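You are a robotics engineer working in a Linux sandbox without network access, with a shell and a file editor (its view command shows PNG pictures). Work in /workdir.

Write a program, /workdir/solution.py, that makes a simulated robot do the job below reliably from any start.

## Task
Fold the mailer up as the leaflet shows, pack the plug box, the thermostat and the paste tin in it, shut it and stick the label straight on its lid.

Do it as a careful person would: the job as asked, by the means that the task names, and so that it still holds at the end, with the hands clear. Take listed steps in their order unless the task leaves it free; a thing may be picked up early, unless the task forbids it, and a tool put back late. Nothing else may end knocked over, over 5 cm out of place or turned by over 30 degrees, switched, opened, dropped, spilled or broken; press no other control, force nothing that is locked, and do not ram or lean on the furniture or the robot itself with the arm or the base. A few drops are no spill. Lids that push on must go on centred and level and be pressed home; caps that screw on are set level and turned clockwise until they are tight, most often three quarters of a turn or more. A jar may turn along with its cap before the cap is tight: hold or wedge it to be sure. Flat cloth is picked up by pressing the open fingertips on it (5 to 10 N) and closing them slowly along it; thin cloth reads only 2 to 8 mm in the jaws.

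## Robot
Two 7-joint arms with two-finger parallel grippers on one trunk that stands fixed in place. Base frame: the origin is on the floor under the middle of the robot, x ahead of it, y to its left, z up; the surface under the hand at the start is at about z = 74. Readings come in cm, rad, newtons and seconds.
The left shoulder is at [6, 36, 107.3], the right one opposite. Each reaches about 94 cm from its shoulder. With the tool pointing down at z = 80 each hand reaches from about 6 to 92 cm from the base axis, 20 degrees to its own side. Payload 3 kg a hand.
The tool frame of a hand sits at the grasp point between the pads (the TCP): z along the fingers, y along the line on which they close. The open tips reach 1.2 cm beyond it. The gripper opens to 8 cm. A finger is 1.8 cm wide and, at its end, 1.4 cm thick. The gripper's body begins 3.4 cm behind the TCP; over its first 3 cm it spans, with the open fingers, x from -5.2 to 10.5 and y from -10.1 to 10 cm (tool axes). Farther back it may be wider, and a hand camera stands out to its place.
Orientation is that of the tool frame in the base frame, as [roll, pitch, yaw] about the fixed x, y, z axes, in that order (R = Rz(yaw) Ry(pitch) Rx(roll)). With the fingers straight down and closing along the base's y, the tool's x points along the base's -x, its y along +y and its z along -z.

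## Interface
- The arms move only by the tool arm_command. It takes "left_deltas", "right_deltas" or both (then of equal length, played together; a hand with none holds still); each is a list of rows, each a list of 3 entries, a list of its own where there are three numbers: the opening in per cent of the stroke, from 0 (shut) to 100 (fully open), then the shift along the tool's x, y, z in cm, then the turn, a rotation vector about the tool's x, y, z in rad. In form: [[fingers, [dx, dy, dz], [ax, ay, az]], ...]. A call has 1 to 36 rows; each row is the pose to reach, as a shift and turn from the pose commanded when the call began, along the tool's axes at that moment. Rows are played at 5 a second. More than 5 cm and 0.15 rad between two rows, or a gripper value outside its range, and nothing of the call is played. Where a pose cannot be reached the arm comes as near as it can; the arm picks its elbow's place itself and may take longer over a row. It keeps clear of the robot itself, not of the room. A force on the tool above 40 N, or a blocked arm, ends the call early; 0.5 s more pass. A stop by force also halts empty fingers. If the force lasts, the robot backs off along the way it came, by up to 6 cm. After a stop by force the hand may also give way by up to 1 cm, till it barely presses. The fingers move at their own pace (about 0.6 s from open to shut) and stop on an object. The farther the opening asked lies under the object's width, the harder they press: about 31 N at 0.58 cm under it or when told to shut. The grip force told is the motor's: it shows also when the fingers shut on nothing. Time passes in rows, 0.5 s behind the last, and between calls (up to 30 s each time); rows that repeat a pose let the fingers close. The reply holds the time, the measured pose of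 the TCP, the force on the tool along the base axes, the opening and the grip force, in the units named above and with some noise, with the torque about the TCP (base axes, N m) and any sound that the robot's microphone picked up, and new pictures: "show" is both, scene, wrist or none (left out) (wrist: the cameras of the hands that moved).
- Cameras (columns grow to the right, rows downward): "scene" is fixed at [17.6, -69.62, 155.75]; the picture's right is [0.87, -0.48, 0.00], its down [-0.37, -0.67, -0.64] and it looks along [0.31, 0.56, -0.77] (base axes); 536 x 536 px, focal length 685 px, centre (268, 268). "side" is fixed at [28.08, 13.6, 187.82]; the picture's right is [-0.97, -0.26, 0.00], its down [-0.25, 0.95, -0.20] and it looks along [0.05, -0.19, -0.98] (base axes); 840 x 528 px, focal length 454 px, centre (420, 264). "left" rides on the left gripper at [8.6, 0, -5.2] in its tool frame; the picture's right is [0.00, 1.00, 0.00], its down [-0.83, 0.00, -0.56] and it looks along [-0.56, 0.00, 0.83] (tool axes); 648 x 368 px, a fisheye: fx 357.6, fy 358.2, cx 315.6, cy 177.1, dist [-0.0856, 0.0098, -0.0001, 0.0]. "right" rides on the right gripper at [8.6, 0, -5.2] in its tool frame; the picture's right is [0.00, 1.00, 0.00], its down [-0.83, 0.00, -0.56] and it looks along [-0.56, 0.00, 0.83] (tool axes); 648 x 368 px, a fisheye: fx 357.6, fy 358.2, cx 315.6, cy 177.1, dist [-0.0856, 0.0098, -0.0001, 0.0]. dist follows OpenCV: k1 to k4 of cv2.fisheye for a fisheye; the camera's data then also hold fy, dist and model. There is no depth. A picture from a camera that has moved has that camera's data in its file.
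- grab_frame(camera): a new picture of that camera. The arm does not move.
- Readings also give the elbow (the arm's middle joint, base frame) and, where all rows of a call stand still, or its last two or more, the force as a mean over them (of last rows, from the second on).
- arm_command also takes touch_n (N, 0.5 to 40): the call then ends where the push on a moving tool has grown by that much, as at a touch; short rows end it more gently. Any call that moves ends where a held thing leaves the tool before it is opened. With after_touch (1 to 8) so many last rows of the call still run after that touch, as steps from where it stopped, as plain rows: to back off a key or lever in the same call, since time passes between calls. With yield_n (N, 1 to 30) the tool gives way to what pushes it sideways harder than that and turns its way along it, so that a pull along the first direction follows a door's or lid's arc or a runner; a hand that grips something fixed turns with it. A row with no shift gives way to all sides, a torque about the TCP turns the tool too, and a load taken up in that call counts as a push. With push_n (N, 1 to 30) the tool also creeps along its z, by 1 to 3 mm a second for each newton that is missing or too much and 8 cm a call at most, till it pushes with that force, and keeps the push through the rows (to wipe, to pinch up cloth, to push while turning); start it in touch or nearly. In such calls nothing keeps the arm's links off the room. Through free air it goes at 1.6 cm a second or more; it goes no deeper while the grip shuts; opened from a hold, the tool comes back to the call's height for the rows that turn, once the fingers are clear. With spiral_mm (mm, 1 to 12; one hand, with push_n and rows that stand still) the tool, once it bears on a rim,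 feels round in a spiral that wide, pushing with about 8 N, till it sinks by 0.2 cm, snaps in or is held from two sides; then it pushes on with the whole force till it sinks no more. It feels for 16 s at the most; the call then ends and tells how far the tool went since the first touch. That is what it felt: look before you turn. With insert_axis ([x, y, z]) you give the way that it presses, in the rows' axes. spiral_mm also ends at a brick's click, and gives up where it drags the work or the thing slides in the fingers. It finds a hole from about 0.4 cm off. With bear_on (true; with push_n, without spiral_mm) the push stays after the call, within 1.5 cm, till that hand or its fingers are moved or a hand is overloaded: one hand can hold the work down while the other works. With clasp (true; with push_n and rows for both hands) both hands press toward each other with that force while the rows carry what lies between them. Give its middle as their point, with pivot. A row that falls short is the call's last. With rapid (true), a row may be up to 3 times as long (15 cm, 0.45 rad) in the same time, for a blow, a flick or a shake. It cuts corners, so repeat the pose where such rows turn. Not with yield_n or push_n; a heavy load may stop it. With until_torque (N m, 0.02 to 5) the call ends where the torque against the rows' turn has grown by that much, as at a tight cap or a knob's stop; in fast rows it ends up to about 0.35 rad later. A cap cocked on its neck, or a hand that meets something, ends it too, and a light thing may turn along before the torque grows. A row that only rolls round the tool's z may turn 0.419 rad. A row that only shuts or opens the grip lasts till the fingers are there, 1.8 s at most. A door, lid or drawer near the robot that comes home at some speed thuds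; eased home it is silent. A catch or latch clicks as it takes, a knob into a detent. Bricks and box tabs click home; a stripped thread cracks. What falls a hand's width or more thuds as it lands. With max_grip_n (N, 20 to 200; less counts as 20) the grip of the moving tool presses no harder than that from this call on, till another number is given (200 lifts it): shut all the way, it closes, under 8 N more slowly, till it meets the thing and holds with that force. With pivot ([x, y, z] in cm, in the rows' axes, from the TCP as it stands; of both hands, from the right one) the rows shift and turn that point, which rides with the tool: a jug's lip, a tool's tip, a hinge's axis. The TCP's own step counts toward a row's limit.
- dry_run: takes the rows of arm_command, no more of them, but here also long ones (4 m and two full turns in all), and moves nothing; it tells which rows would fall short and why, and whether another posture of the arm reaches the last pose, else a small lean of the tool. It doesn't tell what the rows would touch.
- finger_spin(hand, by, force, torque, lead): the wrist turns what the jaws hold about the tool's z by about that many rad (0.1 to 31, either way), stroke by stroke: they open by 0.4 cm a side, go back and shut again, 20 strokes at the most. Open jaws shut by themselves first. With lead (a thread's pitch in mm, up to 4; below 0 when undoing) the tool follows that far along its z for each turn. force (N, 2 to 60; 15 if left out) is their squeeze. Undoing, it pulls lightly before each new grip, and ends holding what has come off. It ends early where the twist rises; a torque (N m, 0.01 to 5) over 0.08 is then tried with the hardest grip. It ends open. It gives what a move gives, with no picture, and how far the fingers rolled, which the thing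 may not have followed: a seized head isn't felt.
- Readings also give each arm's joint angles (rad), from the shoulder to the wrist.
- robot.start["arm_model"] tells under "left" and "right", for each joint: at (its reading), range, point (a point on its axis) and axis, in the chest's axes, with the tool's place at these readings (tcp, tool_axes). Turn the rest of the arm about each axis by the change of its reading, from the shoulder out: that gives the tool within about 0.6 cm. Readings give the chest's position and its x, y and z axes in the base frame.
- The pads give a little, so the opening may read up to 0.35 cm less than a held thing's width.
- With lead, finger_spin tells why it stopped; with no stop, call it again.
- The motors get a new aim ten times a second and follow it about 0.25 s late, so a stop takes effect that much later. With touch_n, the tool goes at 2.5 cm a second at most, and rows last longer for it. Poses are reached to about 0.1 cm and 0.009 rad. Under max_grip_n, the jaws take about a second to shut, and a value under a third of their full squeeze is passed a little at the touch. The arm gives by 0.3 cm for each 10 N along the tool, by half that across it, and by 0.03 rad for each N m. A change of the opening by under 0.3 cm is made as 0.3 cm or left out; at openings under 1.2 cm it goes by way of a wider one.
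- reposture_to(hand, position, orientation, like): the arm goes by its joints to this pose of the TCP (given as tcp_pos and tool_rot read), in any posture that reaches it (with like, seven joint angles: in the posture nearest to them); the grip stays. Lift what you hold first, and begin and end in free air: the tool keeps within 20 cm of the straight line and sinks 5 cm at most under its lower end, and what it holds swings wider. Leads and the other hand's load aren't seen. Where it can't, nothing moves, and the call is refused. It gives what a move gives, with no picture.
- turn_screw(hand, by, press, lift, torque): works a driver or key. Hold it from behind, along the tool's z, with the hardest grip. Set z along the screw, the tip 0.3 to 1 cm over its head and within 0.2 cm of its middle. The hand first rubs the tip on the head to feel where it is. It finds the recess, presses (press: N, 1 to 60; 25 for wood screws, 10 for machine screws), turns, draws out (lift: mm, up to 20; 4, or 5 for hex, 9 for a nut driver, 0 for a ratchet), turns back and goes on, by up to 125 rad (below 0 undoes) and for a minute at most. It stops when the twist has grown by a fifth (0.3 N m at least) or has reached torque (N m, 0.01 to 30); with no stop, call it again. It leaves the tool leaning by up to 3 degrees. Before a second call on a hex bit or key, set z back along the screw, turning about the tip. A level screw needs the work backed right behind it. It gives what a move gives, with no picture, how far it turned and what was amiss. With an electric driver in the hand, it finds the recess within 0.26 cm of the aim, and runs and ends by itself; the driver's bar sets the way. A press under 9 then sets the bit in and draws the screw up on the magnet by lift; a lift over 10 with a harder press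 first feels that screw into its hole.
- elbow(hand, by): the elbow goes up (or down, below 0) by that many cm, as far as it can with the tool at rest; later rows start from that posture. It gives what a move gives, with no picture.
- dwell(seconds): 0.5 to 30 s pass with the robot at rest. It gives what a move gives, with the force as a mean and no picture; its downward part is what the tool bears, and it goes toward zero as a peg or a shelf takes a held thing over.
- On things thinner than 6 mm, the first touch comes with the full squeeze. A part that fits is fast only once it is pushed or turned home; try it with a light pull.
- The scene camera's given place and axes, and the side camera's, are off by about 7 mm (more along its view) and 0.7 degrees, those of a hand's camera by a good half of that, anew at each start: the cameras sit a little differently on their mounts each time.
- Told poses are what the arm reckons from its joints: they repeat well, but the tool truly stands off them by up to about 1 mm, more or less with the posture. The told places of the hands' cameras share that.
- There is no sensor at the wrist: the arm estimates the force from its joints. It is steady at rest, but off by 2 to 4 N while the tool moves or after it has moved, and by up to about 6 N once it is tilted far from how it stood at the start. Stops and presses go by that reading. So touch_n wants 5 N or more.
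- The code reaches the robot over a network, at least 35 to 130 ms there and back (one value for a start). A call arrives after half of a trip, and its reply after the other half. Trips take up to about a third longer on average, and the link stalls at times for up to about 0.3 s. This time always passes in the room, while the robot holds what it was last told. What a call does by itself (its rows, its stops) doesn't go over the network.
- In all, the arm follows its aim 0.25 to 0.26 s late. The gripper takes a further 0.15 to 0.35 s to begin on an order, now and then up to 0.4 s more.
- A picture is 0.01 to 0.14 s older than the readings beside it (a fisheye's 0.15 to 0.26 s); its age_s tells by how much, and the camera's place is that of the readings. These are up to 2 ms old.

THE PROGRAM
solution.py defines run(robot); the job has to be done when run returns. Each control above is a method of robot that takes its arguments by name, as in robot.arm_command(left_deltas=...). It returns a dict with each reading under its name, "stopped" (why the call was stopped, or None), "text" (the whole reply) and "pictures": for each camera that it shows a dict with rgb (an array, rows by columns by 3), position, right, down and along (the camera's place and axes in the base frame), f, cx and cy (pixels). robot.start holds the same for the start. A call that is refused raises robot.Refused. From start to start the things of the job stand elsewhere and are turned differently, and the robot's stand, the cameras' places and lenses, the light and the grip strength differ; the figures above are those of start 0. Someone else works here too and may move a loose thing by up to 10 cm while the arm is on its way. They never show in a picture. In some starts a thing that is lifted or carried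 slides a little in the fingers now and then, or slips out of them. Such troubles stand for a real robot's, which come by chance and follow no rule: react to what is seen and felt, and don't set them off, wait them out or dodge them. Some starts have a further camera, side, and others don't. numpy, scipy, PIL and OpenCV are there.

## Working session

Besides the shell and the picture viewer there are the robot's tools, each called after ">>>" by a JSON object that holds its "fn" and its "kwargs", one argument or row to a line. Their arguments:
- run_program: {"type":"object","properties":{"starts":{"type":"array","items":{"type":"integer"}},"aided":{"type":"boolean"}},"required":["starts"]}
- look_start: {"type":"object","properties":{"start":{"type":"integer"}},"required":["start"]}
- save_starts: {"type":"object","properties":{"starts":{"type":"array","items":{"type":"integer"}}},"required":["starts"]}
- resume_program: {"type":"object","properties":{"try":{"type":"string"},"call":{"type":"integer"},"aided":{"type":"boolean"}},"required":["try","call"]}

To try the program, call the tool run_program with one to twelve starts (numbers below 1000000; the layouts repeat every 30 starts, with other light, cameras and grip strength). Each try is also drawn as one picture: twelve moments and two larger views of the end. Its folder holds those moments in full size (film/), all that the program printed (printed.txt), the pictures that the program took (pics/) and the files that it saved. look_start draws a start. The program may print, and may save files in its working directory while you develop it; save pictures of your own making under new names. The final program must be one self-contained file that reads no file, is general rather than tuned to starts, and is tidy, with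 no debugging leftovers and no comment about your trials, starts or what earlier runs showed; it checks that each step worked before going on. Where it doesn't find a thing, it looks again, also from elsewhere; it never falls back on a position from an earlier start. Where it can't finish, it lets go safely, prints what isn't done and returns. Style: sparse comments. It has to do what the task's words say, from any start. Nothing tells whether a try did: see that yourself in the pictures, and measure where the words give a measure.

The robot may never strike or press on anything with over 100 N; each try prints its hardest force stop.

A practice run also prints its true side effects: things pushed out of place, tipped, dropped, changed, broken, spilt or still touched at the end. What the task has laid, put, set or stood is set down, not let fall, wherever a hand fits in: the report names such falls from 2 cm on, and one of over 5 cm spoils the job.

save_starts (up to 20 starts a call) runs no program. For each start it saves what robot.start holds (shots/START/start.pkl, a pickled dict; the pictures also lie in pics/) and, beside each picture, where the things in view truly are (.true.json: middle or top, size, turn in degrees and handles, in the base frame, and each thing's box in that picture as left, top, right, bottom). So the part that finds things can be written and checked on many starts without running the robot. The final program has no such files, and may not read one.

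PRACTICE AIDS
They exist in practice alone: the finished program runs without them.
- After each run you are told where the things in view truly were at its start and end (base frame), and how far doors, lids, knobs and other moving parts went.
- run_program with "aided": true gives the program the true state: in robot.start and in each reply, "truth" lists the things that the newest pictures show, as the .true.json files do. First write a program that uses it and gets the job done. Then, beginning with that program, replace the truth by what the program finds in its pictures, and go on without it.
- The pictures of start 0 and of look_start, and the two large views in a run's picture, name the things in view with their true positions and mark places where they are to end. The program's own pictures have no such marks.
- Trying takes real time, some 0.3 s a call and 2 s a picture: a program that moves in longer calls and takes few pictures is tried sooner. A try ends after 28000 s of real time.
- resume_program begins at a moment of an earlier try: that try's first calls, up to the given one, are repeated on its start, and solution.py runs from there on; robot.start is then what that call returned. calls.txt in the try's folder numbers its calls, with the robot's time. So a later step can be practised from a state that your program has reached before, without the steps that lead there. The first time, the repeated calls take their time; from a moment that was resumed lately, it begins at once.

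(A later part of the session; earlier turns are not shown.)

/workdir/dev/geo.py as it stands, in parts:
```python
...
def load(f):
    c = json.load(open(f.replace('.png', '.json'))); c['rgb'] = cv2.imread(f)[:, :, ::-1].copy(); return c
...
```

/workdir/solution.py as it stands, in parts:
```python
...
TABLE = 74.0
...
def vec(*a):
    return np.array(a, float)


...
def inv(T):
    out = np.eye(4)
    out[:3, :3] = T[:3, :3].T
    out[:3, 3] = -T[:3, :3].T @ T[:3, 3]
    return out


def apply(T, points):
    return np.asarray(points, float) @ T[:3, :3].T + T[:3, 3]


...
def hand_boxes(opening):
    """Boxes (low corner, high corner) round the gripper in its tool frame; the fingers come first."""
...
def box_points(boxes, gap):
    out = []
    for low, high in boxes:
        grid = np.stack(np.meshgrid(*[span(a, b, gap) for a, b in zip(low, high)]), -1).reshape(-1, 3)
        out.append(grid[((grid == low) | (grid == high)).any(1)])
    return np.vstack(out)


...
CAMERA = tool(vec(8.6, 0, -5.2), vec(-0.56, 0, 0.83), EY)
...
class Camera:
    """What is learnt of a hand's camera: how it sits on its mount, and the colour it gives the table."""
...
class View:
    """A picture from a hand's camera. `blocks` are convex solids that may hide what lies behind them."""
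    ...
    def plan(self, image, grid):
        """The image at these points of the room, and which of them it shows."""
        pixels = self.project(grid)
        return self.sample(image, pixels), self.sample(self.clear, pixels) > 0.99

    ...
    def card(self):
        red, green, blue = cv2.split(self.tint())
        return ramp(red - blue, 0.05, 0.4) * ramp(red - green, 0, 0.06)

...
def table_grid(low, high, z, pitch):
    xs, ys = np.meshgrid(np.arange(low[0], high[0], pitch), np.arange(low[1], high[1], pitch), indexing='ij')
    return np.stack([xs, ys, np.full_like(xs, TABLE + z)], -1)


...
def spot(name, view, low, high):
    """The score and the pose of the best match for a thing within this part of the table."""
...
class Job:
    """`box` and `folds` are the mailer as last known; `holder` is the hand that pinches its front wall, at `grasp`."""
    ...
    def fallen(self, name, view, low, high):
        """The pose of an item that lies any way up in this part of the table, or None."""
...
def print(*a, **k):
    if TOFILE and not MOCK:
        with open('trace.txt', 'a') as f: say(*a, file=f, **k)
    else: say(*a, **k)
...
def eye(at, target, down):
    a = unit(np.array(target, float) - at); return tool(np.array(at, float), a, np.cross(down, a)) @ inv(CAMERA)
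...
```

>>> {"fn": "run_program", "kwargs": {
  "starts": [59,60,61,62,63,65],
  "aided": true
}}

```text
start 59: the program ran to its end; ended at 1432 s after 799 calls; force stops 2, the hardest at 40 N; side effects: paste tin was dropped, not set down; paste tin was let fall 8 cm into its place; picture: runs/117_start59/film.png
truly, at the start (base frame, cm): mailer middle [50.0, 12.4, 74.1], turned -78.0 degrees; plug box middle [49.0, 54.1, 74.9], turned -129.0 degrees; mailer inside top [50.4, 12.5, 74.3], turned -78.0 degrees; thermostat middle [64.3, 46.4, 76.2], turned 93.0 degrees; paste tin middle [65.4, 38.0, 75.2], turned 115.0 degrees; label middle [69.4, -13.7, 81.5], turned -125.0 degrees; mailer left inner wall middle [45.8, 31.7, 74.1], turned to 0.0 degrees (shut 90.0, open 0.0); mailer right back ear middle [61.6, 2.9, 74.1], turned to 0.0 degrees (shut 90.0, open 0.0); mailer right outer wall middle [52.7, 0.1, 74.1], turned to 0.0 degrees (shut 90.0, open 0.0); mailer right wall top middle [53.5, -3.4, 74.1], turned to 0.0 degrees (shut 90.0, open 0.0); mailer left wall top middle [46.5, 28.2, 74.1], turned to 0.0 degrees (shut 90.0, open 0.0); mailer right inner wall middle [54.2, -6.9, 74.1], turned to 0.0 degrees (shut 90.0, open 0.0); mailer back wall middle [59.2, 14.4, 74.1], turned to -0.0 degrees (shut 90.0, open 0.0); mailer right lid wing middle [70.6, 6.0, 74.1], turned to 0.0 degrees (shut 90.0, open 0.0); mailer left outer wall middle [47.3, 24.7, 74.1], turned to 0.0 degrees (shut 90.0, open 0.0); mailer right front ear middle [43.4, -1.1, 74.1], turned to -0.0 degrees (shut 90.0, open 0.0)
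truly, at the end (base frame, cm): label middle [53.1, 20.6, 80.6], turned -92.0 degrees; mailer left wall top middle [53.2, 31.6, 80.6], turned to 91.0 degrees (shut 90.0, open 0.0); mailer left lid wing middle [53.3, 30.8, 78.0], turned to 89.1 degrees (shut 90.0, open 0.0); mailer left outer wall middle [53.2, 32.0, 77.4], turned to 89.6 degrees (shut 90.0, open 0.0); mailer left inner wall middle [53.2, 31.2, 77.4], turned to 88.4 degrees (shut 90.0, open 0.0); mailer lid middle [52.9, 22.6, 80.4], turned to 91.5 degrees (shut 90.0, open 0.0); mailer front wall middle [46.7, 22.9, 77.4], turned to 89.5 degrees (shut 90.0, open 0.0); mailer back wall middle [59.0, 22.4, 77.4], turned to 90.7 degrees (shut 90.0, open 0.0); mailer right wall top middle [52.5, 13.6, 80.6], turned to 91.1 degrees (shut 90.0, open 0.0); mailer right lid wing middle [52.6, 14.4, 78.0], turned to 89.1 degrees (shut 90.0, open 0.0); mailer right inner wall middle [52.5, 14.0, 77.4], turned to 88.3 degrees (shut 90.0, open 0.0); mailer right outer wall middle [52.5, 13.3, 77.4], turned to 89.6 degrees (shut 90.0, open 0.0)
truly, parts that move: mailer left inner wall turns from 90 (shut) to 0 (open) degrees: 0 at the start, 0 to 105.7 on the way, 88.4 at the end; mailer right back ear turns from 90 (shut) to 0 (open) degrees: 0 at the start, 0 to 140.2 on the way, 89.5 at the end; mailer right outer wall turns from 90 (shut) to 0 (open) degrees: 0 at the start, -0.3 to 90.4 on the way, 89.6 at the end; mailer right wall top turns from 90 (shut) to 0 (open) degrees: 0 at the start, 0 to 97.8 on the way, 91.1 at the end; mailer left wall top turns from 90 (shut) to 0 (open) degrees: 0 at the start, 0 to 98.1 on the way, 91 at the end; mailer right inner wall turns from 90 (shut) to 0 (open) degrees: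 0 at the start, -0.1 to 99.7 on the way, 88.3 at the end; mailer back wall turns from 90 (shut) to 0 (open) degrees: -0 at the start, -0 to 91.2 on the way, 90.7 at the end; mailer right lid wing turns from 90 (shut) to 0 (open) degrees: 0 at the start, 0 to 149.5 on the way, 89.1 at the end

start 60: the program ran to its end; ended at 746 s after 419 calls; force stops 3, the hardest at 40 N; side effects: none; picture: runs/117_start60/film.png
truly, at the start (base frame, cm): mailer middle [50.2, -6.7, 74.1], turned 32.0 degrees; plug box middle [36.8, 36.4, 74.9], turned -70.0 degrees; mailer inside top [50.0, -6.3, 74.3], turned 32.0 degrees; thermostat middle [53.7, 36.0, 76.2], turned 71.0 degrees; paste tin middle [61.8, 37.8, 75.2], turned -117.0 degrees; label middle [39.9, -37.1, 81.5], turned -61.0 degrees; mailer back wall middle [45.2, 1.3, 74.1], turned to -0.0 degrees (shut 90.0, open 0.0); mailer front wall middle [55.2, -14.6, 74.1], turned to 0.0 degrees (shut 90.0, open 0.0); mailer left outer wall middle [39.5, -13.3, 74.1], turned to 0.0 degrees (shut 90.0, open 0.0); mailer left back ear middle [35.3, -5.0, 74.1], turned to 0.0 degrees (shut 90.0, open 0.0); mailer left front ear middle [45.1, -20.7, 74.1], turned to -0.0 degrees (shut 90.0, open 0.0); mailer left wall top middle [36.5, -15.2, 74.1], turned to 0.0 degrees (shut 90.0, open 0.0); mailer right outer wall middle [60.9, 0.0, 74.1], turned to 0.0 degrees (shut 90.0, open 0.0); mailer right back ear middle [55.2, 7.4, 74.1], turned to 0.0 degrees (shut 90.0, open 0.0); mailer right front ear middle [65.1, -8.3, 74.1], turned to -0.0 degrees (shut 90.0, open 0.0); mailer left inner wall middle [33.5, -17.1, 74.1], turned to 0.0 degrees (shut 90.0, open 0.0)
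truly, at the end (base frame, cm): mailer middle [45.6, 15.3, 76.4], turned -92.0 degrees; plug box middle [36.8, 53.7, 74.9], turned -4.0 degrees; mailer inside top [46.1, 15.3, 76.4], turned -92.0 degrees; thermostat middle [55.4, 54.7, 76.2], turned 1.0 degrees; paste tin middle [62.0, 49.1, 75.2], turned -117.0 degrees; label middle [39.9, -37.1, 81.5], turned -61.0 degrees; label feeder middle [42.2, -35.9, 77.7], turned -61.0 degrees; mailer left front ear middle [43.4, 24.6, 81.4], turned to 84.5 degrees (shut 90.0, open 0.0); mailer front wall middle [40.4, 15.5, 81.9], turned to 76.8 degrees (shut 90.0, open 0.0); mailer left inner wall middle [47.7, 34.2, 80.0], turned to 1.0 degrees (shut 90.0, open 0.0); mailer left wall top middle [47.1, 31.0, 78.7], turned to 0.9 degrees (shut 90.0, open 0.0); mailer left outer wall middle [46.5, 27.7, 77.5], turned to 21.2 degrees (shut 90.0, open 0.0); mailer right front ear middle [42.7, 6.0, 81.4], turned to 82.4 degrees (shut 90.0, open 0.0); mailer left back ear middle [54.8, 24.8, 76.8], turned to 71.7 degrees (shut 90.0, open 0.0)
truly, parts that move: mailer back wall turns from 90 (shut) to 0 (open) degrees: -0 at the start, -0.2 to 57.4 on the way, 22.2 at the end; mailer front wall turns from 90 (shut) to 0 (open) degrees: 0 at the start, 0 to 137.1 on the way, 76.8 at the end; mailer left outer wall turns from 90 (shut) to 0 (open) degrees: 0 at the start, 0 to 58.8 on the way, 21.2 at the end; mailer left back ear turns from 90 (shut) to 0 (open) degrees: 0 at the start, 0 to 140 on the way, 71.7 at the end; mailer left front ear turns from 90 (shut) to 0 (open) degrees: -0 at the start, -4.8 to 145 on the way, 84.5 at the end; mailer left wall top turns from 90 (shut) to 0 (open) degrees: 0 at the start, -0.3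 to 7.6 on the way, 0.9 at the end; mailer right outer wall turns from 90 (shut) to 0 (open) degrees: 0 at the start, 0 to 57.4 on the way, 19.4 at the end; mailer right back ear turns from 90 (shut) to 0 (open) degrees: 0 at the start, 0 to 138.6 on the way, 80.6 at the end
FAILED the mailer was not found ['fold_up', 'stand_walls', '_locate', 'locate']

start 61: the program ran to its end; ended at 997 s after 589 calls; force stops 2, the hardest at 40 N; side effects: thermostat was dropped, not set down; thermostat was let fall 8 cm into its place; paste tin was let fall 2 cm into its place; picture: runs/117_start61/film.png
truly, at the start (base frame, cm): mailer middle [48.1, 6.6, 74.1], turned -126.0 degrees; plug box middle [42.7, 36.2, 74.9], turned -67.0 degrees; mailer inside top [48.4, 6.3, 74.3], turned -126.0 degrees; thermostat middle [59.2, 41.5, 76.2], turned -114.0 degrees; paste tin middle [65.4, 30.3, 75.2], turned -70.0 degrees; label middle [48.5, -37.0, 81.5], turned -78.0 degrees; mailer tuck flap middle [70.5, -9.5, 74.1], turned to -0.0 degrees (shut 90.0, open 0.0); mailer right lid wing middle [57.1, -13.0, 74.1], turned to 0.0 degrees (shut 90.0, open 0.0); mailer lid middle [63.3, -4.3, 74.1], turned to -0.0 degrees (shut 90.0, open 0.0); mailer right back ear middle [48.8, -8.4, 74.1], turned to 0.0 degrees (shut 90.0, open 0.0); mailer back wall middle [55.8, 1.1, 74.1], turned to -0.0 degrees (shut 90.0, open 0.0); mailer left lid wing middle [69.5, 4.3, 74.1], turned to 0.0 degrees (shut 90.0, open 0.0); mailer left front ear middle [47.4, 21.5, 74.1], turned to -0.0 degrees (shut 90.0, open 0.0); label feeder middle [51.0, -36.5, 77.7], turned -78.0 degrees; mailer left inner wall middle [59.6, 22.6, 74.1], turned to 0.0 degrees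 (shut 90.0, open 0.0); mailer left wall top middle [57.6, 19.7, 74.1], turned to 0.0 degrees (shut 90.0, open 0.0)
truly, at the end (base frame, cm): mailer middle [50.7, 8.5, 74.1], turned -88.0 degrees; plug box middle [51.3, 12.0, 75.2], turned 3.0 degrees; mailer inside top [51.1, 8.5, 74.3], turned -88.0 degrees; thermostat middle [47.8, 2.7, 76.6], turned -103.0 degrees; paste tin middle [53.4, 5.9, 75.5], turned -67.0 degrees; label middle [48.5, -37.0, 81.5], turned -78.0 degrees; mailer tuck flap middle [57.5, 8.7, 95.5], turned to 0.2 degrees (shut 90.0, open 0.0); mailer lid middle [57.2, 8.7, 86.6], turned to -1.5 degrees (shut 90.0, open 0.0); mailer right lid wing middle [57.5, -1.9, 86.7], turned to 0.2 degrees (shut 90.0, open 0.0); mailer left lid wing middle [56.8, 19.3, 86.7], turned to 0.6 degrees (shut 90.0, open 0.0); mailer right wall top middle [51.0, -0.5, 80.7], turned to 86.2 degrees (shut 90.0, open 0.0); mailer left wall top middle [50.4, 17.5, 80.7], turned to 88.0 degrees (shut 90.0, open 0.0); label feeder middle [51.0, -36.5, 77.7], turned -78.0 degrees; mailer front wall middle [44.6, 8.3, 77.4], turned to 90.6 degrees (shut 90.0, open 0.0); mailer right inner wall middle [51.0, -0.1, 77.5], turned to 93.1 degrees (shut 90.0, open 0.0); mailer right outer wall middle [51.0, -0.8, 77.4], turned to 89.6 degrees (shut 90.0, open 0.0)
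truly, parts that move: mailer tuck flap turns from 90 (shut) to 0 (open) degrees: -0 at the start, -0 to 0.2 on the way, 0.2 at the end; mailer right lid wing turns from 90 (shut) to 0 (open) degrees: 0 at the start, 0 to 0.2 on the way, 0.2 at the end; mailer lid turns from 90 (shut) to 0 (open) degrees: -0 at the start, -2.4 to 0.2 on the way, -1.5 at the end; mailer right back ear turns from 90 (shut) to 0 (open) degrees: 0 at the start, 0 to 139.5 on the way, 89.5 at the end; mailer back wall turns from 90 (shut) to 0 (open) degrees: -0 at the start, -0.1 to 90.2 on the way, 89.2 at the end; mailer left lid wing turns from 90 (shut) to 0 (open) degrees: 0 at the start, 0 to 0.9 on the way, 0.6 at the end; mailer left front ear turns from 90 (shut) to 0 (open) degrees: -0 at the start, -0 to 143.6 on the way, 89.5 at the end; mailer left inner wall turns from 90 (shut) to 0 (open) degrees: 0 at the start, 0 to 106.7 on the way, 91.3 at the end
FAILED the left arm cannot reach there ['fill', 'pack', 'pick', 'hover', 'travel']

start 62: the program ran to its end; ended at 803 s after 470 calls; force stops 1, the hardest at 40 N; side effects: none; picture: runs/117_start62/film.png
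truly, at the start (base frame, cm): mailer middle [62.6, 11.7, 74.1], turned 85.0 degrees; plug box middle [47.5, 53.0, 74.9], turned -22.0 degrees; mailer inside top [62.2, 11.7, 74.3], turned 85.0 degrees; thermostat middle [52.0, 32.0, 76.2], turned -85.0 degrees; paste tin middle [42.0, 33.6, 75.2], turned -35.0 degrees; label middle [47.5, -23.5, 81.5], turned -109.0 degrees; mailer left back ear middle [52.4, 0.7, 74.1], turned to 0.0 degrees (shut 90.0, open 0.0); label feeder middle [49.9, -24.4, 77.7], turned -109.0 degrees; mailer left lid wing middle [43.1, 2.6, 74.1], turned to 0.0 degrees (shut 90.0, open 0.0); mailer left inner wall middle [61.0, -8.0, 74.1], turned to 0.0 degrees (shut 90.0, open 0.0); mailer left wall top middle [61.3, -4.5, 74.1], turned to 0.0 degrees (shut 90.0, open 0.0); mailer left outer wall middle [61.6, -0.9, 74.1], turned to 0.0 degrees (shut 90.0, open 0.0); mailer right inner wall middle [64.2, 31.3, 74.1], turned to 0.0 degrees (shut 90.0, open 0.0); mailer back wall middle [53.2, 12.4, 74.1], turned to -0.0 degrees (shut 90.0, open 0.0); mailer lid middle [44.0, 13.2, 74.1], turned to -0.0 degrees (shut 90.0, open 0.0); mailer right back ear middle [54.3, 24.1, 74.1], turned to 0.0 degrees (shut 90.0, open 0.0)
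truly, at the end (base frame, cm): mailer middle [49.8, 23.0, 76.4], turned -94.0 degrees; plug box middle [47.2, 65.2, 74.9], turned -1.0 degrees; mailer inside top [50.2, 22.9, 76.4], turned -94.0 degrees; thermostat middle [64.0, 65.1, 76.2], turned -84.0 degrees; paste tin middle [57.3, 65.2, 75.2], turned -34.0 degrees; label middle [47.5, -23.5, 81.5], turned -109.0 degrees; mailer left front ear middle [47.9, 32.5, 81.4], turned to 82.6 degrees (shut 90.0, open 0.0); mailer front wall middle [44.5, 23.3, 81.9], turned to 76.3 degrees (shut 90.0, open 0.0); label feeder middle [49.9, -24.4, 77.7], turned -109.0 degrees; mailer left inner wall middle [52.5, 41.9, 79.8], turned to 1.0 degrees (shut 90.0, open 0.0); mailer left wall top middle [51.8, 38.6, 78.6], turned to 0.9 degrees (shut 90.0, open 0.0); mailer left outer wall middle [51.1, 35.3, 77.5], turned to 19.8 degrees (shut 90.0, open 0.0); mailer right front ear middle [46.5, 13.9, 81.4], turned to 83.9 degrees (shut 90.0, open 0.0); mailer left back ear middle [59.3, 32.2, 76.8], turned to 70.2 degrees (shut 90.0, open 0.0)
truly, parts that move: mailer left back ear turns from 90 (shut) to 0 (open) degrees: 0 at the start, 0 to 136.3 on the way, 70.2 at the end; mailer left lid wing turns from 90 (shut) to 0 (open) degrees: 0 at the start, 0 to 1.1 on the way, 0.8 at the end; mailer left inner wall turns from 90 (shut) to 0 (open) degrees: 0 at the start, -0.1 to 7.3 on the way, 1 at the end; mailer left wall top turns from 90 (shut) to 0 (open) degrees: 0 at the start, 0 to 8.1 on the way, 0.9 at the end; mailer left outer wall turns from 90 (shut) to 0 (open) degrees: 0 at the start, 0 to 56.9 on the way, 19.8 at the end; mailer right inner wall turns from 90 (shut) to 0 (open) degrees: 0 at the start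, -0.1 to 7.2 on the way, 1.2 at the end; mailer back wall turns from 90 (shut) to 0 (open) degrees: -0 at the start, -0.1 to 58 on the way, 22.4 at the end; mailer lid turns from 90 (shut) to 0 (open) degrees: -0 at the start, -0.1 to -0 on the way, -0 at the end
FAILED the mailer was not found ['fold_up', 'stand_walls', '_locate', 'locate']

start 63: the program ran to its end; ended at 826 s after 478 calls; force stops 1, the hardest at 40 N; side effects: none; picture: runs/117_start63/film.png
truly, at the start (base frame, cm): mailer middle [52.7, 0.6, 74.1], turned 9.0 degrees; plug box middle [54.4, 43.4, 74.9], turned -24.0 degrees; mailer inside top [52.7, 1.0, 74.3], turned 9.0 degrees; thermostat middle [61.4, 26.4, 76.2], turned 38.0 degrees; paste tin middle [41.7, 37.3, 75.2], turned -172.0 degrees; label middle [47.3, -29.1, 81.5], turned -81.0 degrees; mailer tuck flap middle [48.5, 27.8, 74.2], turned to -0.0 degrees (shut 90.0, open 0.0); mailer lid middle [49.9, 19.1, 74.2], turned to 0.0 degrees (shut 90.0, open 0.0); mailer right lid wing middle [60.4, 20.8, 74.2], turned to 0.0 degrees (shut 90.0, open 0.0); mailer left lid wing middle [39.4, 17.5, 74.2], turned to 0.0 degrees (shut 90.0, open 0.0); mailer right front ear middle [65.8, -6.7, 74.1], turned to -0.0 degrees (shut 90.0, open 0.0); mailer back wall middle [51.3, 10.0, 74.1], turned to 0.0 degrees (shut 90.0, open 0.0); mailer front wall middle [54.2, -8.6, 74.1], turned to 0.0 degrees (shut 90.0, open 0.0); mailer right back ear middle [62.9, 11.6, 74.1], turned to 0.0 degrees (shut 90.0, open 0.0); mailer left back ear middle [39.7, 8.0, 74.1], turned to 0.0 degrees (shut 90.0, open 0.0); label feeder middle [49.9, -28.6, 77.7], turned -81.0 degrees
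truly, at the end (base frame, cm): mailer middle [44.8, 16.8, 77.3], turned -89.0 degrees; plug box middle [54.1, 59.8, 74.9], turned 0.0 degrees; mailer inside top [45.2, 16.8, 77.2], turned -89.0 degrees; thermostat middle [63.9, 59.8, 76.2], turned 38.0 degrees; paste tin middle [42.1, 59.8, 75.2], turned -173.0 degrees; label middle [47.3, -29.1, 81.5], turned -81.0 degrees; mailer left front ear middle [42.8, 26.2, 82.7], turned to 80.7 degrees (shut 90.0, open 0.0); label feeder middle [49.9, -28.6, 77.7], turned -81.0 degrees; mailer front wall middle [40.3, 16.7, 83.6], turned to 74.7 degrees (shut 90.0, open 0.0); mailer left inner wall middle [46.3, 35.9, 80.5], turned to 0.9 degrees (shut 90.0, open 0.0); mailer left wall top middle [45.7, 32.6, 79.3], turned to 0.8 degrees (shut 90.0, open 0.0); mailer left outer wall middle [45.1, 29.2, 78.3], turned to 20.1 degrees (shut 90.0, open 0.0); mailer right front ear middle [43.1, 7.5, 82.7], turned to 84.0 degrees (shut 90.0, open 0.0); mailer left back ear middle [53.0, 26.6, 76.8], turned to 76.3 degrees (shut 90.0, open 0.0)
truly, parts that move: mailer tuck flap turns from 90 (shut) to 0 (open) degrees: -0 at the start, -0 to 0.1 on the way, 0.1 at the end; mailer lid turns from 90 (shut) to 0 (open) degrees: 0 at the start, 0 to 0.1 on the way, 0.1 at the end; mailer right lid wing turns from 90 (shut) to 0 (open) degrees: 0 at the start, 0 to 0.3 on the way, 0.2 at the end; mailer left lid wing turns from 90 (shut) to 0 (open) degrees: 0 at the start, 0 to 1.2 on the way, 0.8 at the end; mailer right front ear turns from 90 (shut) to 0 (open) degrees: -0 at the start, -3.1 to 143.9 on the way, 84 at the end; mailer back wall turns from 90 (shut) to 0 (open) degrees: 0 at the start, -0.3 to 70.2 on the way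, 31.1 at the end; mailer front wall turns from 90 (shut) to 0 (open) degrees: 0 at the start, 0 to 136 on the way, 74.7 at the end; mailer right back ear turns from 90 (shut) to 0 (open) degrees: 0 at the start, 0 to 138.5 on the way, 80.4 at the end
FAILED the mailer was not found ['fold_up', 'stand_walls', '_locate', 'locate']

start 65: the program ran to its end; ended at 1346 s after 753 calls; force stops 0; side effects: glow plugs was dropped, not set down; plug box was let fall 8 cm into its place; paste tin was let fall 2 cm into its place; picture: runs/117_start65/film.png
truly, at the start (base frame, cm): mailer middle [62.8, 1.8, 74.1], turned -36.0 degrees; plug box middle [55.5, 39.1, 74.9], turned -107.0 degrees; mailer inside top [63.0, 2.1, 74.3], turned -36.0 degrees; thermostat middle [76.9, 44.9, 76.2], turned 88.0 degrees; paste tin middle [66.9, 41.3, 75.2], turned 62.0 degrees; label middle [63.1, -23.9, 81.5], turned -103.0 degrees; label feeder middle [65.7, -24.5, 77.7], turned -103.0 degrees; mailer right front ear middle [66.8, -12.6, 74.1], turned to -0.0 degrees (shut 90.0, open 0.0); mailer front wall middle [57.3, -5.8, 74.1], turned to 0.0 degrees (shut 90.0, open 0.0); mailer right outer wall middle [73.0, -5.6, 74.1], turned to 0.0 degrees (shut 90.0, open 0.0); mailer right wall top middle [75.9, -7.7, 74.1], turned to 0.0 degrees (shut 90.0, open 0.0); mailer right inner wall middle [78.7, -9.7, 74.1], turned to 0.0 degrees (shut 90.0, open 0.0); mailer left inner wall middle [46.8, 13.4, 74.1], turned to 0.0 degrees (shut 90.0, open 0.0); mailer left wall top middle [49.6, 11.3, 74.1], turned to 0.0 degrees (shut 90.0, open 0.0); mailer right back ear middle [77.7, 2.4, 74.1], turned to 0.0 degrees (shut 90.0, open 0.0); mailer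 left back ear middle [58.7, 16.2, 74.1], turned to 0.0 degrees (shut 90.0, open 0.0)
truly, at the end (base frame, cm): label middle [56.4, 19.8, 80.6], turned -90.0 degrees; mailer left wall top middle [56.0, 30.7, 80.6], turned to 91.3 degrees (shut 90.0, open 0.0); mailer left lid wing middle [56.2, 30.0, 78.0], turned to 89.1 degrees (shut 90.0, open 0.0); mailer left outer wall middle [56.0, 31.1, 77.4], turned to 89.6 degrees (shut 90.0, open 0.0); mailer left inner wall middle [56.0, 30.4, 77.4], turned to 88.1 degrees (shut 90.0, open 0.0); mailer lid middle [56.1, 21.7, 80.4], turned to 91.5 degrees (shut 90.0, open 0.0); mailer front wall middle [49.9, 21.7, 77.4], turned to 89.5 degrees (shut 90.0, open 0.0); mailer tuck flap middle [50.2, 21.7, 77.3], turned to 88.1 degrees (shut 90.0, open 0.0); mailer back wall middle [62.2, 21.7, 77.4], turned to 90.6 degrees (shut 90.0, open 0.0); label feeder middle [65.7, -24.5, 77.7], turned -103.0 degrees; mailer right wall top middle [56.1, 12.7, 80.6], turned to 90.7 degrees (shut 90.0, open 0.0)
truly, parts that move: mailer right front ear turns from 90 (shut) to 0 (open) degrees: -0 at the start, -3.2 to 143.4 on the way, 89.5 at the end; mailer front wall turns from 90 (shut) to 0 (open) degrees: 0 at the start, 0 to 136.1 on the way, 89.5 at the end; mailer right outer wall turns from 90 (shut) to 0 (open) degrees: 0 at the start, 0 to 90.4 on the way, 89.6 at the end; mailer right wall top turns from 90 (shut) to 0 (open) degrees: 0 at the start, 0 to 98.1 on the way, 90.7 at the end; mailer right inner wall turns from 90 (shut) to 0 (open) degrees: 0 at the start, 0 to 100.7 on the way, 88.7 at the end; mailer left inner wall turns from 90 (shut) to 0 (open) degrees: 0 at the start, -0.1 to 100.7 on the way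, 88.1 at the end; mailer left wall top turns from 90 (shut) to 0 (open) degrees: 0 at the start, -0.3 to 98.2 on the way, 91.3 at the end; mailer right back ear turns from 90 (shut) to 0 (open) degrees: 0 at the start, 0 to 140.4 on the way, 89.8 at the end
```

```bash
cd /workdir; for k in 60 63; do grep -v "^  route" runs/117_start$k/trace.txt | tail -7 | cut -c1-230; done; grep -E "DROP|HOLDS|missed|moved \[|blocked" runs/117_start61/trace.txt | cut -c1-150 | tail; ls runs/117_start60/film
```

```text
  seen right outer 28 true 26
DROP weak
JOLT stopped in row 6 (left hand): the force on the tool passed its limit at 40 N (the readings are from after the stop); the commanded pose is now the mea pin_walls/bear/push
pinned: box [45.6 15.3] -92.9 z-0.05 t0 |front=91 back=57 LO=20 RBE=87 RO=13 | l [-6.39 -5.35  3.13] F[ 0 -7 24] w2.41 | r [9.22 5.24 6.38] F[ 1  4 -1] w0.26
L11: box [45.6 15.3] -92.9 z-0.05 t0 |back=19 LBE=72 RBE=81   moved 0.7 0.6 5.6 err 0.37 0.20 -0.1 share 0.74 stand_walls
  seen back 20 true 19
end: box [45.6 15.3] -92.1 z2.25 t22 |front=77
L10: box [45.2 16. ] -90.6 z0.05 t0 |RO=25   moved -0.2 -0.0 0.1 err -0.12 0.07 0.2 share 0.97 fold
  seen right outer 28 true 25
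DROP weak
pinned: box [44.8 16.9] -95.1 z-0.05 t0 |front=91 back=61 RBE=88 RO=21 | l [-6.56 -5.26  3.74] F[ -1 -10  23] w2.52 | r [9.19 4.98 6.41] F[1 0 7] w0.29
L11: box [46.  16.5] -94.0 z-0.05 t0 |front=80 back=70 RBE=80   moved 0.4 -0.7 3.7 err 0.04 0.01 0.2 share 0.75 stand_walls
  seen back 70 true 70
end: box [44.8 16.8] -89.1 z3.15 t31 |front=75
DROP thermostat park carry 2 5 hand [-42.52 -17.77   4.63] (array([-43.22, -16.78,   2.2 ]), 1)
DROP slide 2 6
DROP plug box pack carry 3 6 hand [-30.61  -3.83   3.87] (array([-35.16,  -4.96,   0.9 ]), 0)
HOLDS plug box False (array([-35.19,  -4.97,   0.9 ]), 0)
HOLDS plug box True (array([-3.26,  0.74,  1.2 ]), 0)
DROP paste tin pack touch 4 7 hand [2.93 2.24 4.78] (array([2.96, 2.6 , 1.5 ]), 0)
HOLDS paste tin True (array([2.56, 2.29, 1.5 ]), 0)
DROP thermostat pack over 7 11 hand [ 1.52 -2.92 11.42] (array([ 5.64, -3.14,  2.6 ]), 67)
HOLDS thermostat False (array([ 5.58, -3.11,  2.6 ]), 67)
00_0s.png
01_53s.png
02_118s.png
03_175s.png
04_284s.png
05_381s.png
06_488s.png
07_531s.png
08_572s.png
09_630s.png
10_695s.png
11_746s.png
```

View /workdir/runs/117_start60/film.png

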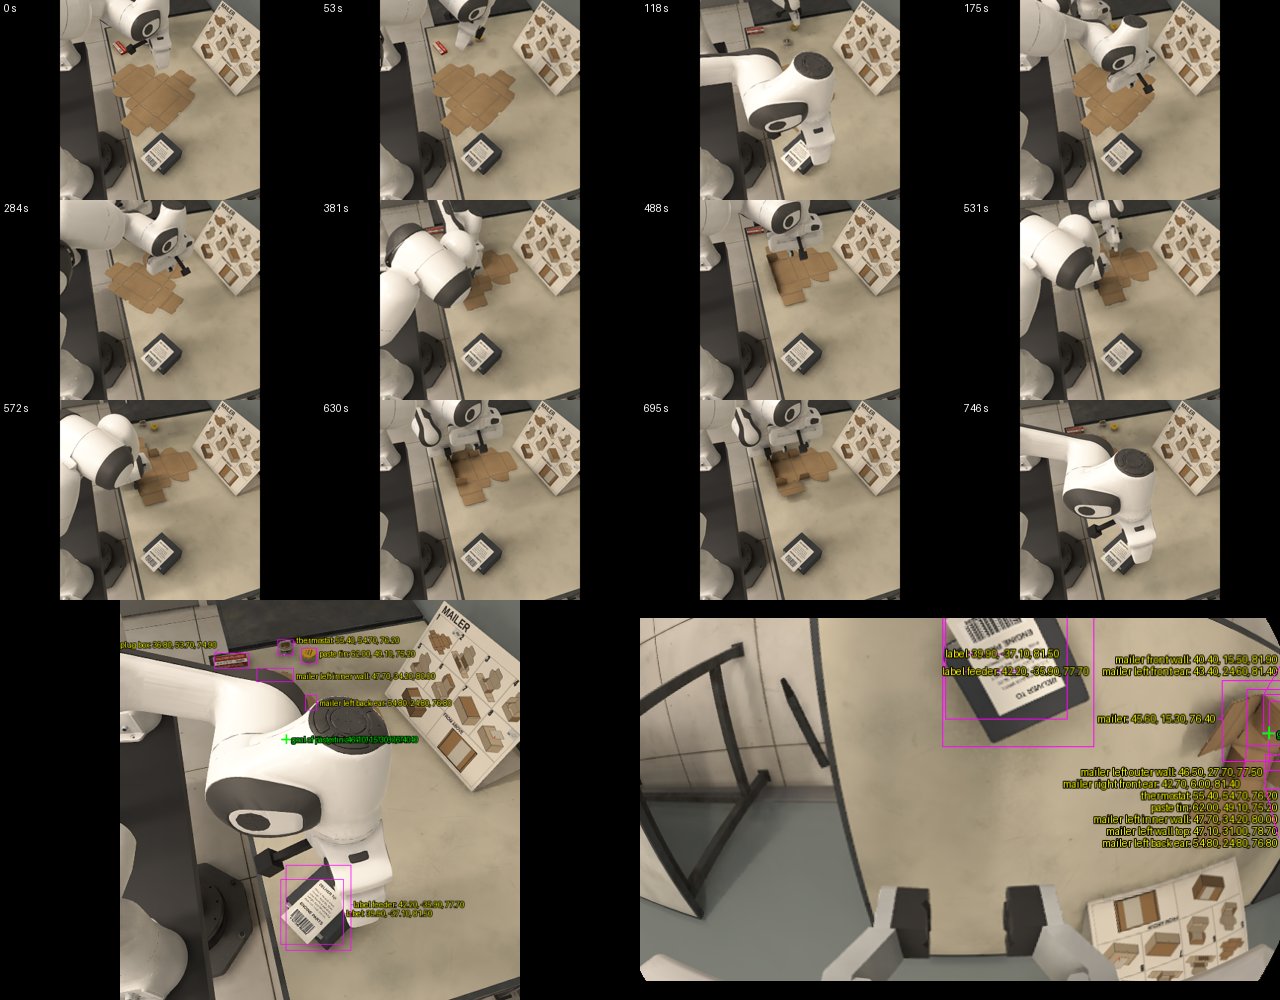

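```bash
cd /workdir; ls runs/117_start61/pics | grep left.png | tail -12 | tr '\n' ' '; tail -32 runs/117_start61/calls.txt | grep grab | tr '\n' ';'; cat dev/sheet.py | head -20
```

```text
604_left.png 605_left.png 608_left.png 611_left.png 614_left.png 617_left.png 620_left.png 624_left.png 627_left.png 630_left.png 633_left.png 636_left.png 558 944.6 s grab_frame;561 949.9 s grab_frame;564 954.9 s grab_frame;567 959.0 s grab_frame;570 964.0 s grab_frame;573 968.9 s grab_frame;576 974.3 s grab_frame;579 980.0 s grab_frame;582 985.8 s grab_frame;585 990.8 s grab_frame;588 995.7 s grab_frame;589 997.0 s grab_frame;"""python dev/sheet.py RUN out.png n1 n2 ... : contact sheet of a run's pictures"""
import sys, glob, cv2, numpy as np
run = glob.glob('/workdir/runs/%s*' % sys.argv[1])[0]; ims = []
for n in sys.argv[3:]:
    f = glob.glob(run + '/pics/%s_*.png' % n.zfill(3))[0]; im = cv2.imread(f)
    if 'side' in f: im = im[60:428, 150:798]
    elif 'scene' in f: im = cv2.resize(im[120:420, 0:528], (648, 368))
    cv2.putText(im, f.split('/')[-1][:-4], (5, 18), 0, .6, (0, 255, 255), 2); ims.append(im)
if len(ims) % 2: ims.append(ims[0] * 0)
cv2.imwrite('/workdir/pics/' + sys.argv[2], np.vstack([np.hstack(ims[i:i + 2]) for i in range(0, len(ims), 2)]))
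```

```bash
cd /workdir; python dev/sheet.py 117_start61 s.png 608 611 624 636
```

```text
(no output)
```

View /workdir/pics/s.png

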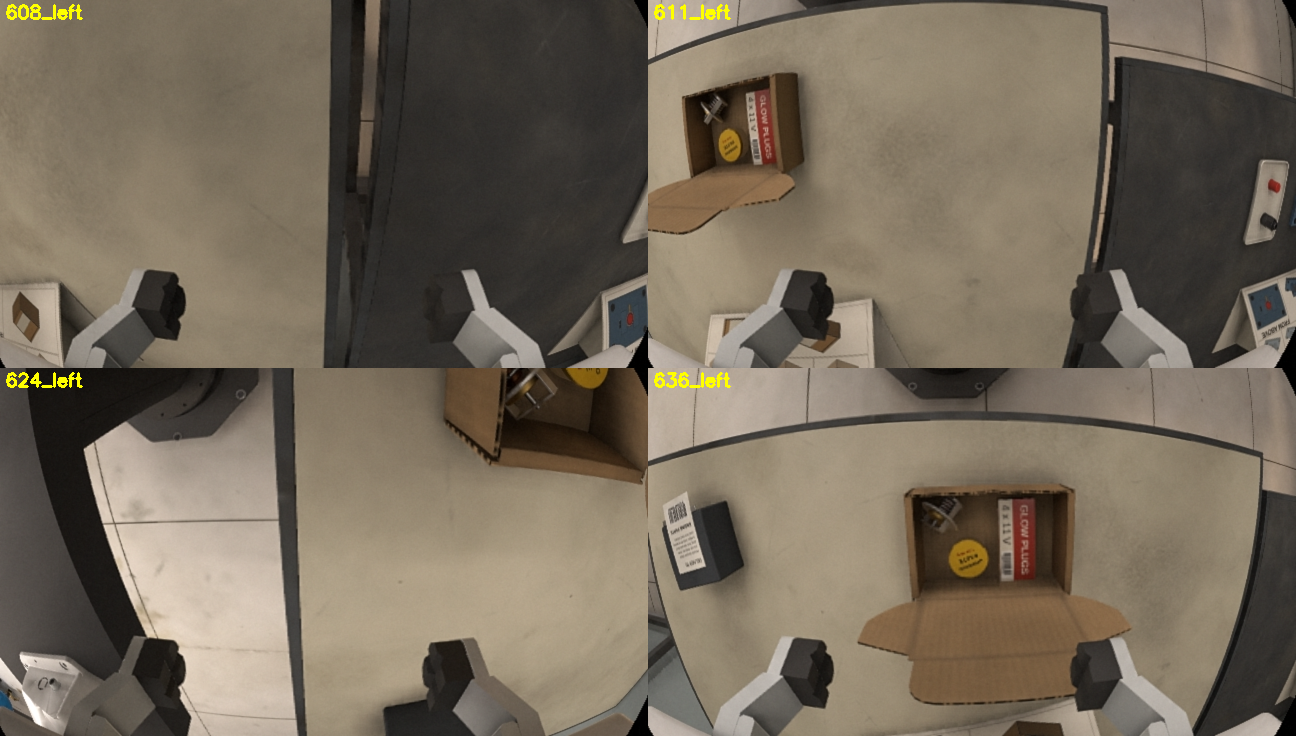

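```bash
cd /workdir; cat > /tmp/f.py <<'EOF'
import sys, json, pickle, glob; sys.path.insert(0, '/workdir')
from solution import *
d = '/workdir/runs/117_start61/'
L = pickle.load(open(d + 'log.pkl', 'rb'))[-1]
J = Job.__new__(Job); J.__dict__.update({k: L[k] for k in ('box', 'folds', 'near', 'left', 'label', 'items')})
cam = Camera(); cam.mount, cam.table = L['cams']['left']
print(J.near, J.left, J.label[:2, 3], list(J.items), J.box[:2, 3])
for f in sorted(glob.glob(d + 'pics/*_left.png'))[-22:]:
    p = json.load(open(f[:-4] + '.json')); p['rgb'] = cv2.imread(f)[..., ::-1].copy()
    for k in ('position', 'right', 'down', 'along'): p[k] = np.array(p[k])
    T = np.eye(4); T[:3, 3] = p['position']; T[:3, :3] = np.column_stack([p[k] for k in ('right', 'down', 'along')]); T = T @ inv(CAMERA)
    v = View(p, cam, [apply(T, box_points([b], 99)) for b in (hand_boxes(100) + vec(-0.25, 0.25)[:, None])[:7]])
    low, high = vec(J.near, -50), vec(J.near + 52, J.left)
    s, P = spot('thermostat', v, low, high); F = J.fallen('thermostat', v, low, high)
    g = apply(J.box, table_grid((-8, -5.5), (8, 5.5), 2 - TABLE, 0.2)); c, seen = v.plan(v.card(), g)
    print(f[-12:-9], p['position'].round(), '%.2f' % s, P[:2, 3].round(), None if F is None else F[:2, 3].round(), 'noncard %.0f seen %.2f' % (((c < 0.5) & seen).sum() * .04, seen.mean()))
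EOF
python /tmp/f.py
```

```text
34.89999999999995 59.800000000001475 [ 48.54 -37.25] ['thermostat'] [50.67  8.4 ]
564 [ 53.  36. 112.] 0.14 [ 35. -19.] [37. -5.] noncard 23 seen 1.00
567 [49. 55. 93.] 0.84 [59. 55.] [80. 22.] noncard 0 seen 0.00
576 [39.  6. 91.] 0.21 [68. 12.] [70. 56.] noncard 24 seen 0.98
585 [ 53.  35. 112.] 0.14 [ 35. -20.] [37. 14.] noncard 35 seen 1.00
586 [ 53.  35. 112.] 0.14 [ 35. -20.] [37. -6.] noncard 33 seen 0.99
587 [ 53.  35. 112.] 0.14 [48.  1.] [37. -7.] noncard 35 seen 1.00
590 [ 53.  35. 112.] 0.14 [ 35. -20.] [37.  1.] noncard 35 seen 1.00
593 [ 36.   7. 118.] 0.12 [ 47. -32.] [59. 57.] noncard 32 seen 1.00
596 [ 38.  40. 118.] 0.13 [82. 22.] [79. 24.] noncard 31 seen 1.00
601 [ 50.  25. 118.] 0.19 [ 54. -30.] [51. 58.] noncard 38 seen 1.00
604 [ 40.   5. 118.] 0.14 [87. 59.] [59. 57.] noncard 33 seen 1.00
605 [ 40.   5. 118.] 0.14 [87. 59.] [59. 57.] noncard 33 seen 1.00
608 [50. 57. 93.] 0.12 [87. 18.] [80. 22.] noncard 0 seen 0.00
611 [ 47.  40. 118.] 0.15 [35. 10.] [37. -5.] noncard 32 seen 1.00
614 [ 38.  40. 118.] 0.13 [82. 22.] [79. 24.] noncard 30 seen 1.00
617 [ 50.  25. 118.] 0.20 [ 54. -30.] [58. 58.] noncard 38 seen 0.99
620 [ 40.   5. 118.] 0.14 [86. 59.] [59. 57.] noncard 34 seen 1.00
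624 [37.  3. 93.] 0.58 [54.  5.] None noncard 4 seen 0.21
627 [ 36.  -5. 118.] 0.17 [48.  3.] [ 45. -45.] noncard 30 seen 1.00
630 [ 38.  40. 118.] 0.13 [82. 22.] [79. 24.] noncard 31 seen 1.00
633 [ 50.  25. 118.] 0.19 [ 54. -30.] [ 37. -16.] noncard 38 seen 1.00
636 [ 40.   5. 118.] 0.14 [86. 58.] [59. 57.] noncard 32 seen 1.00
```

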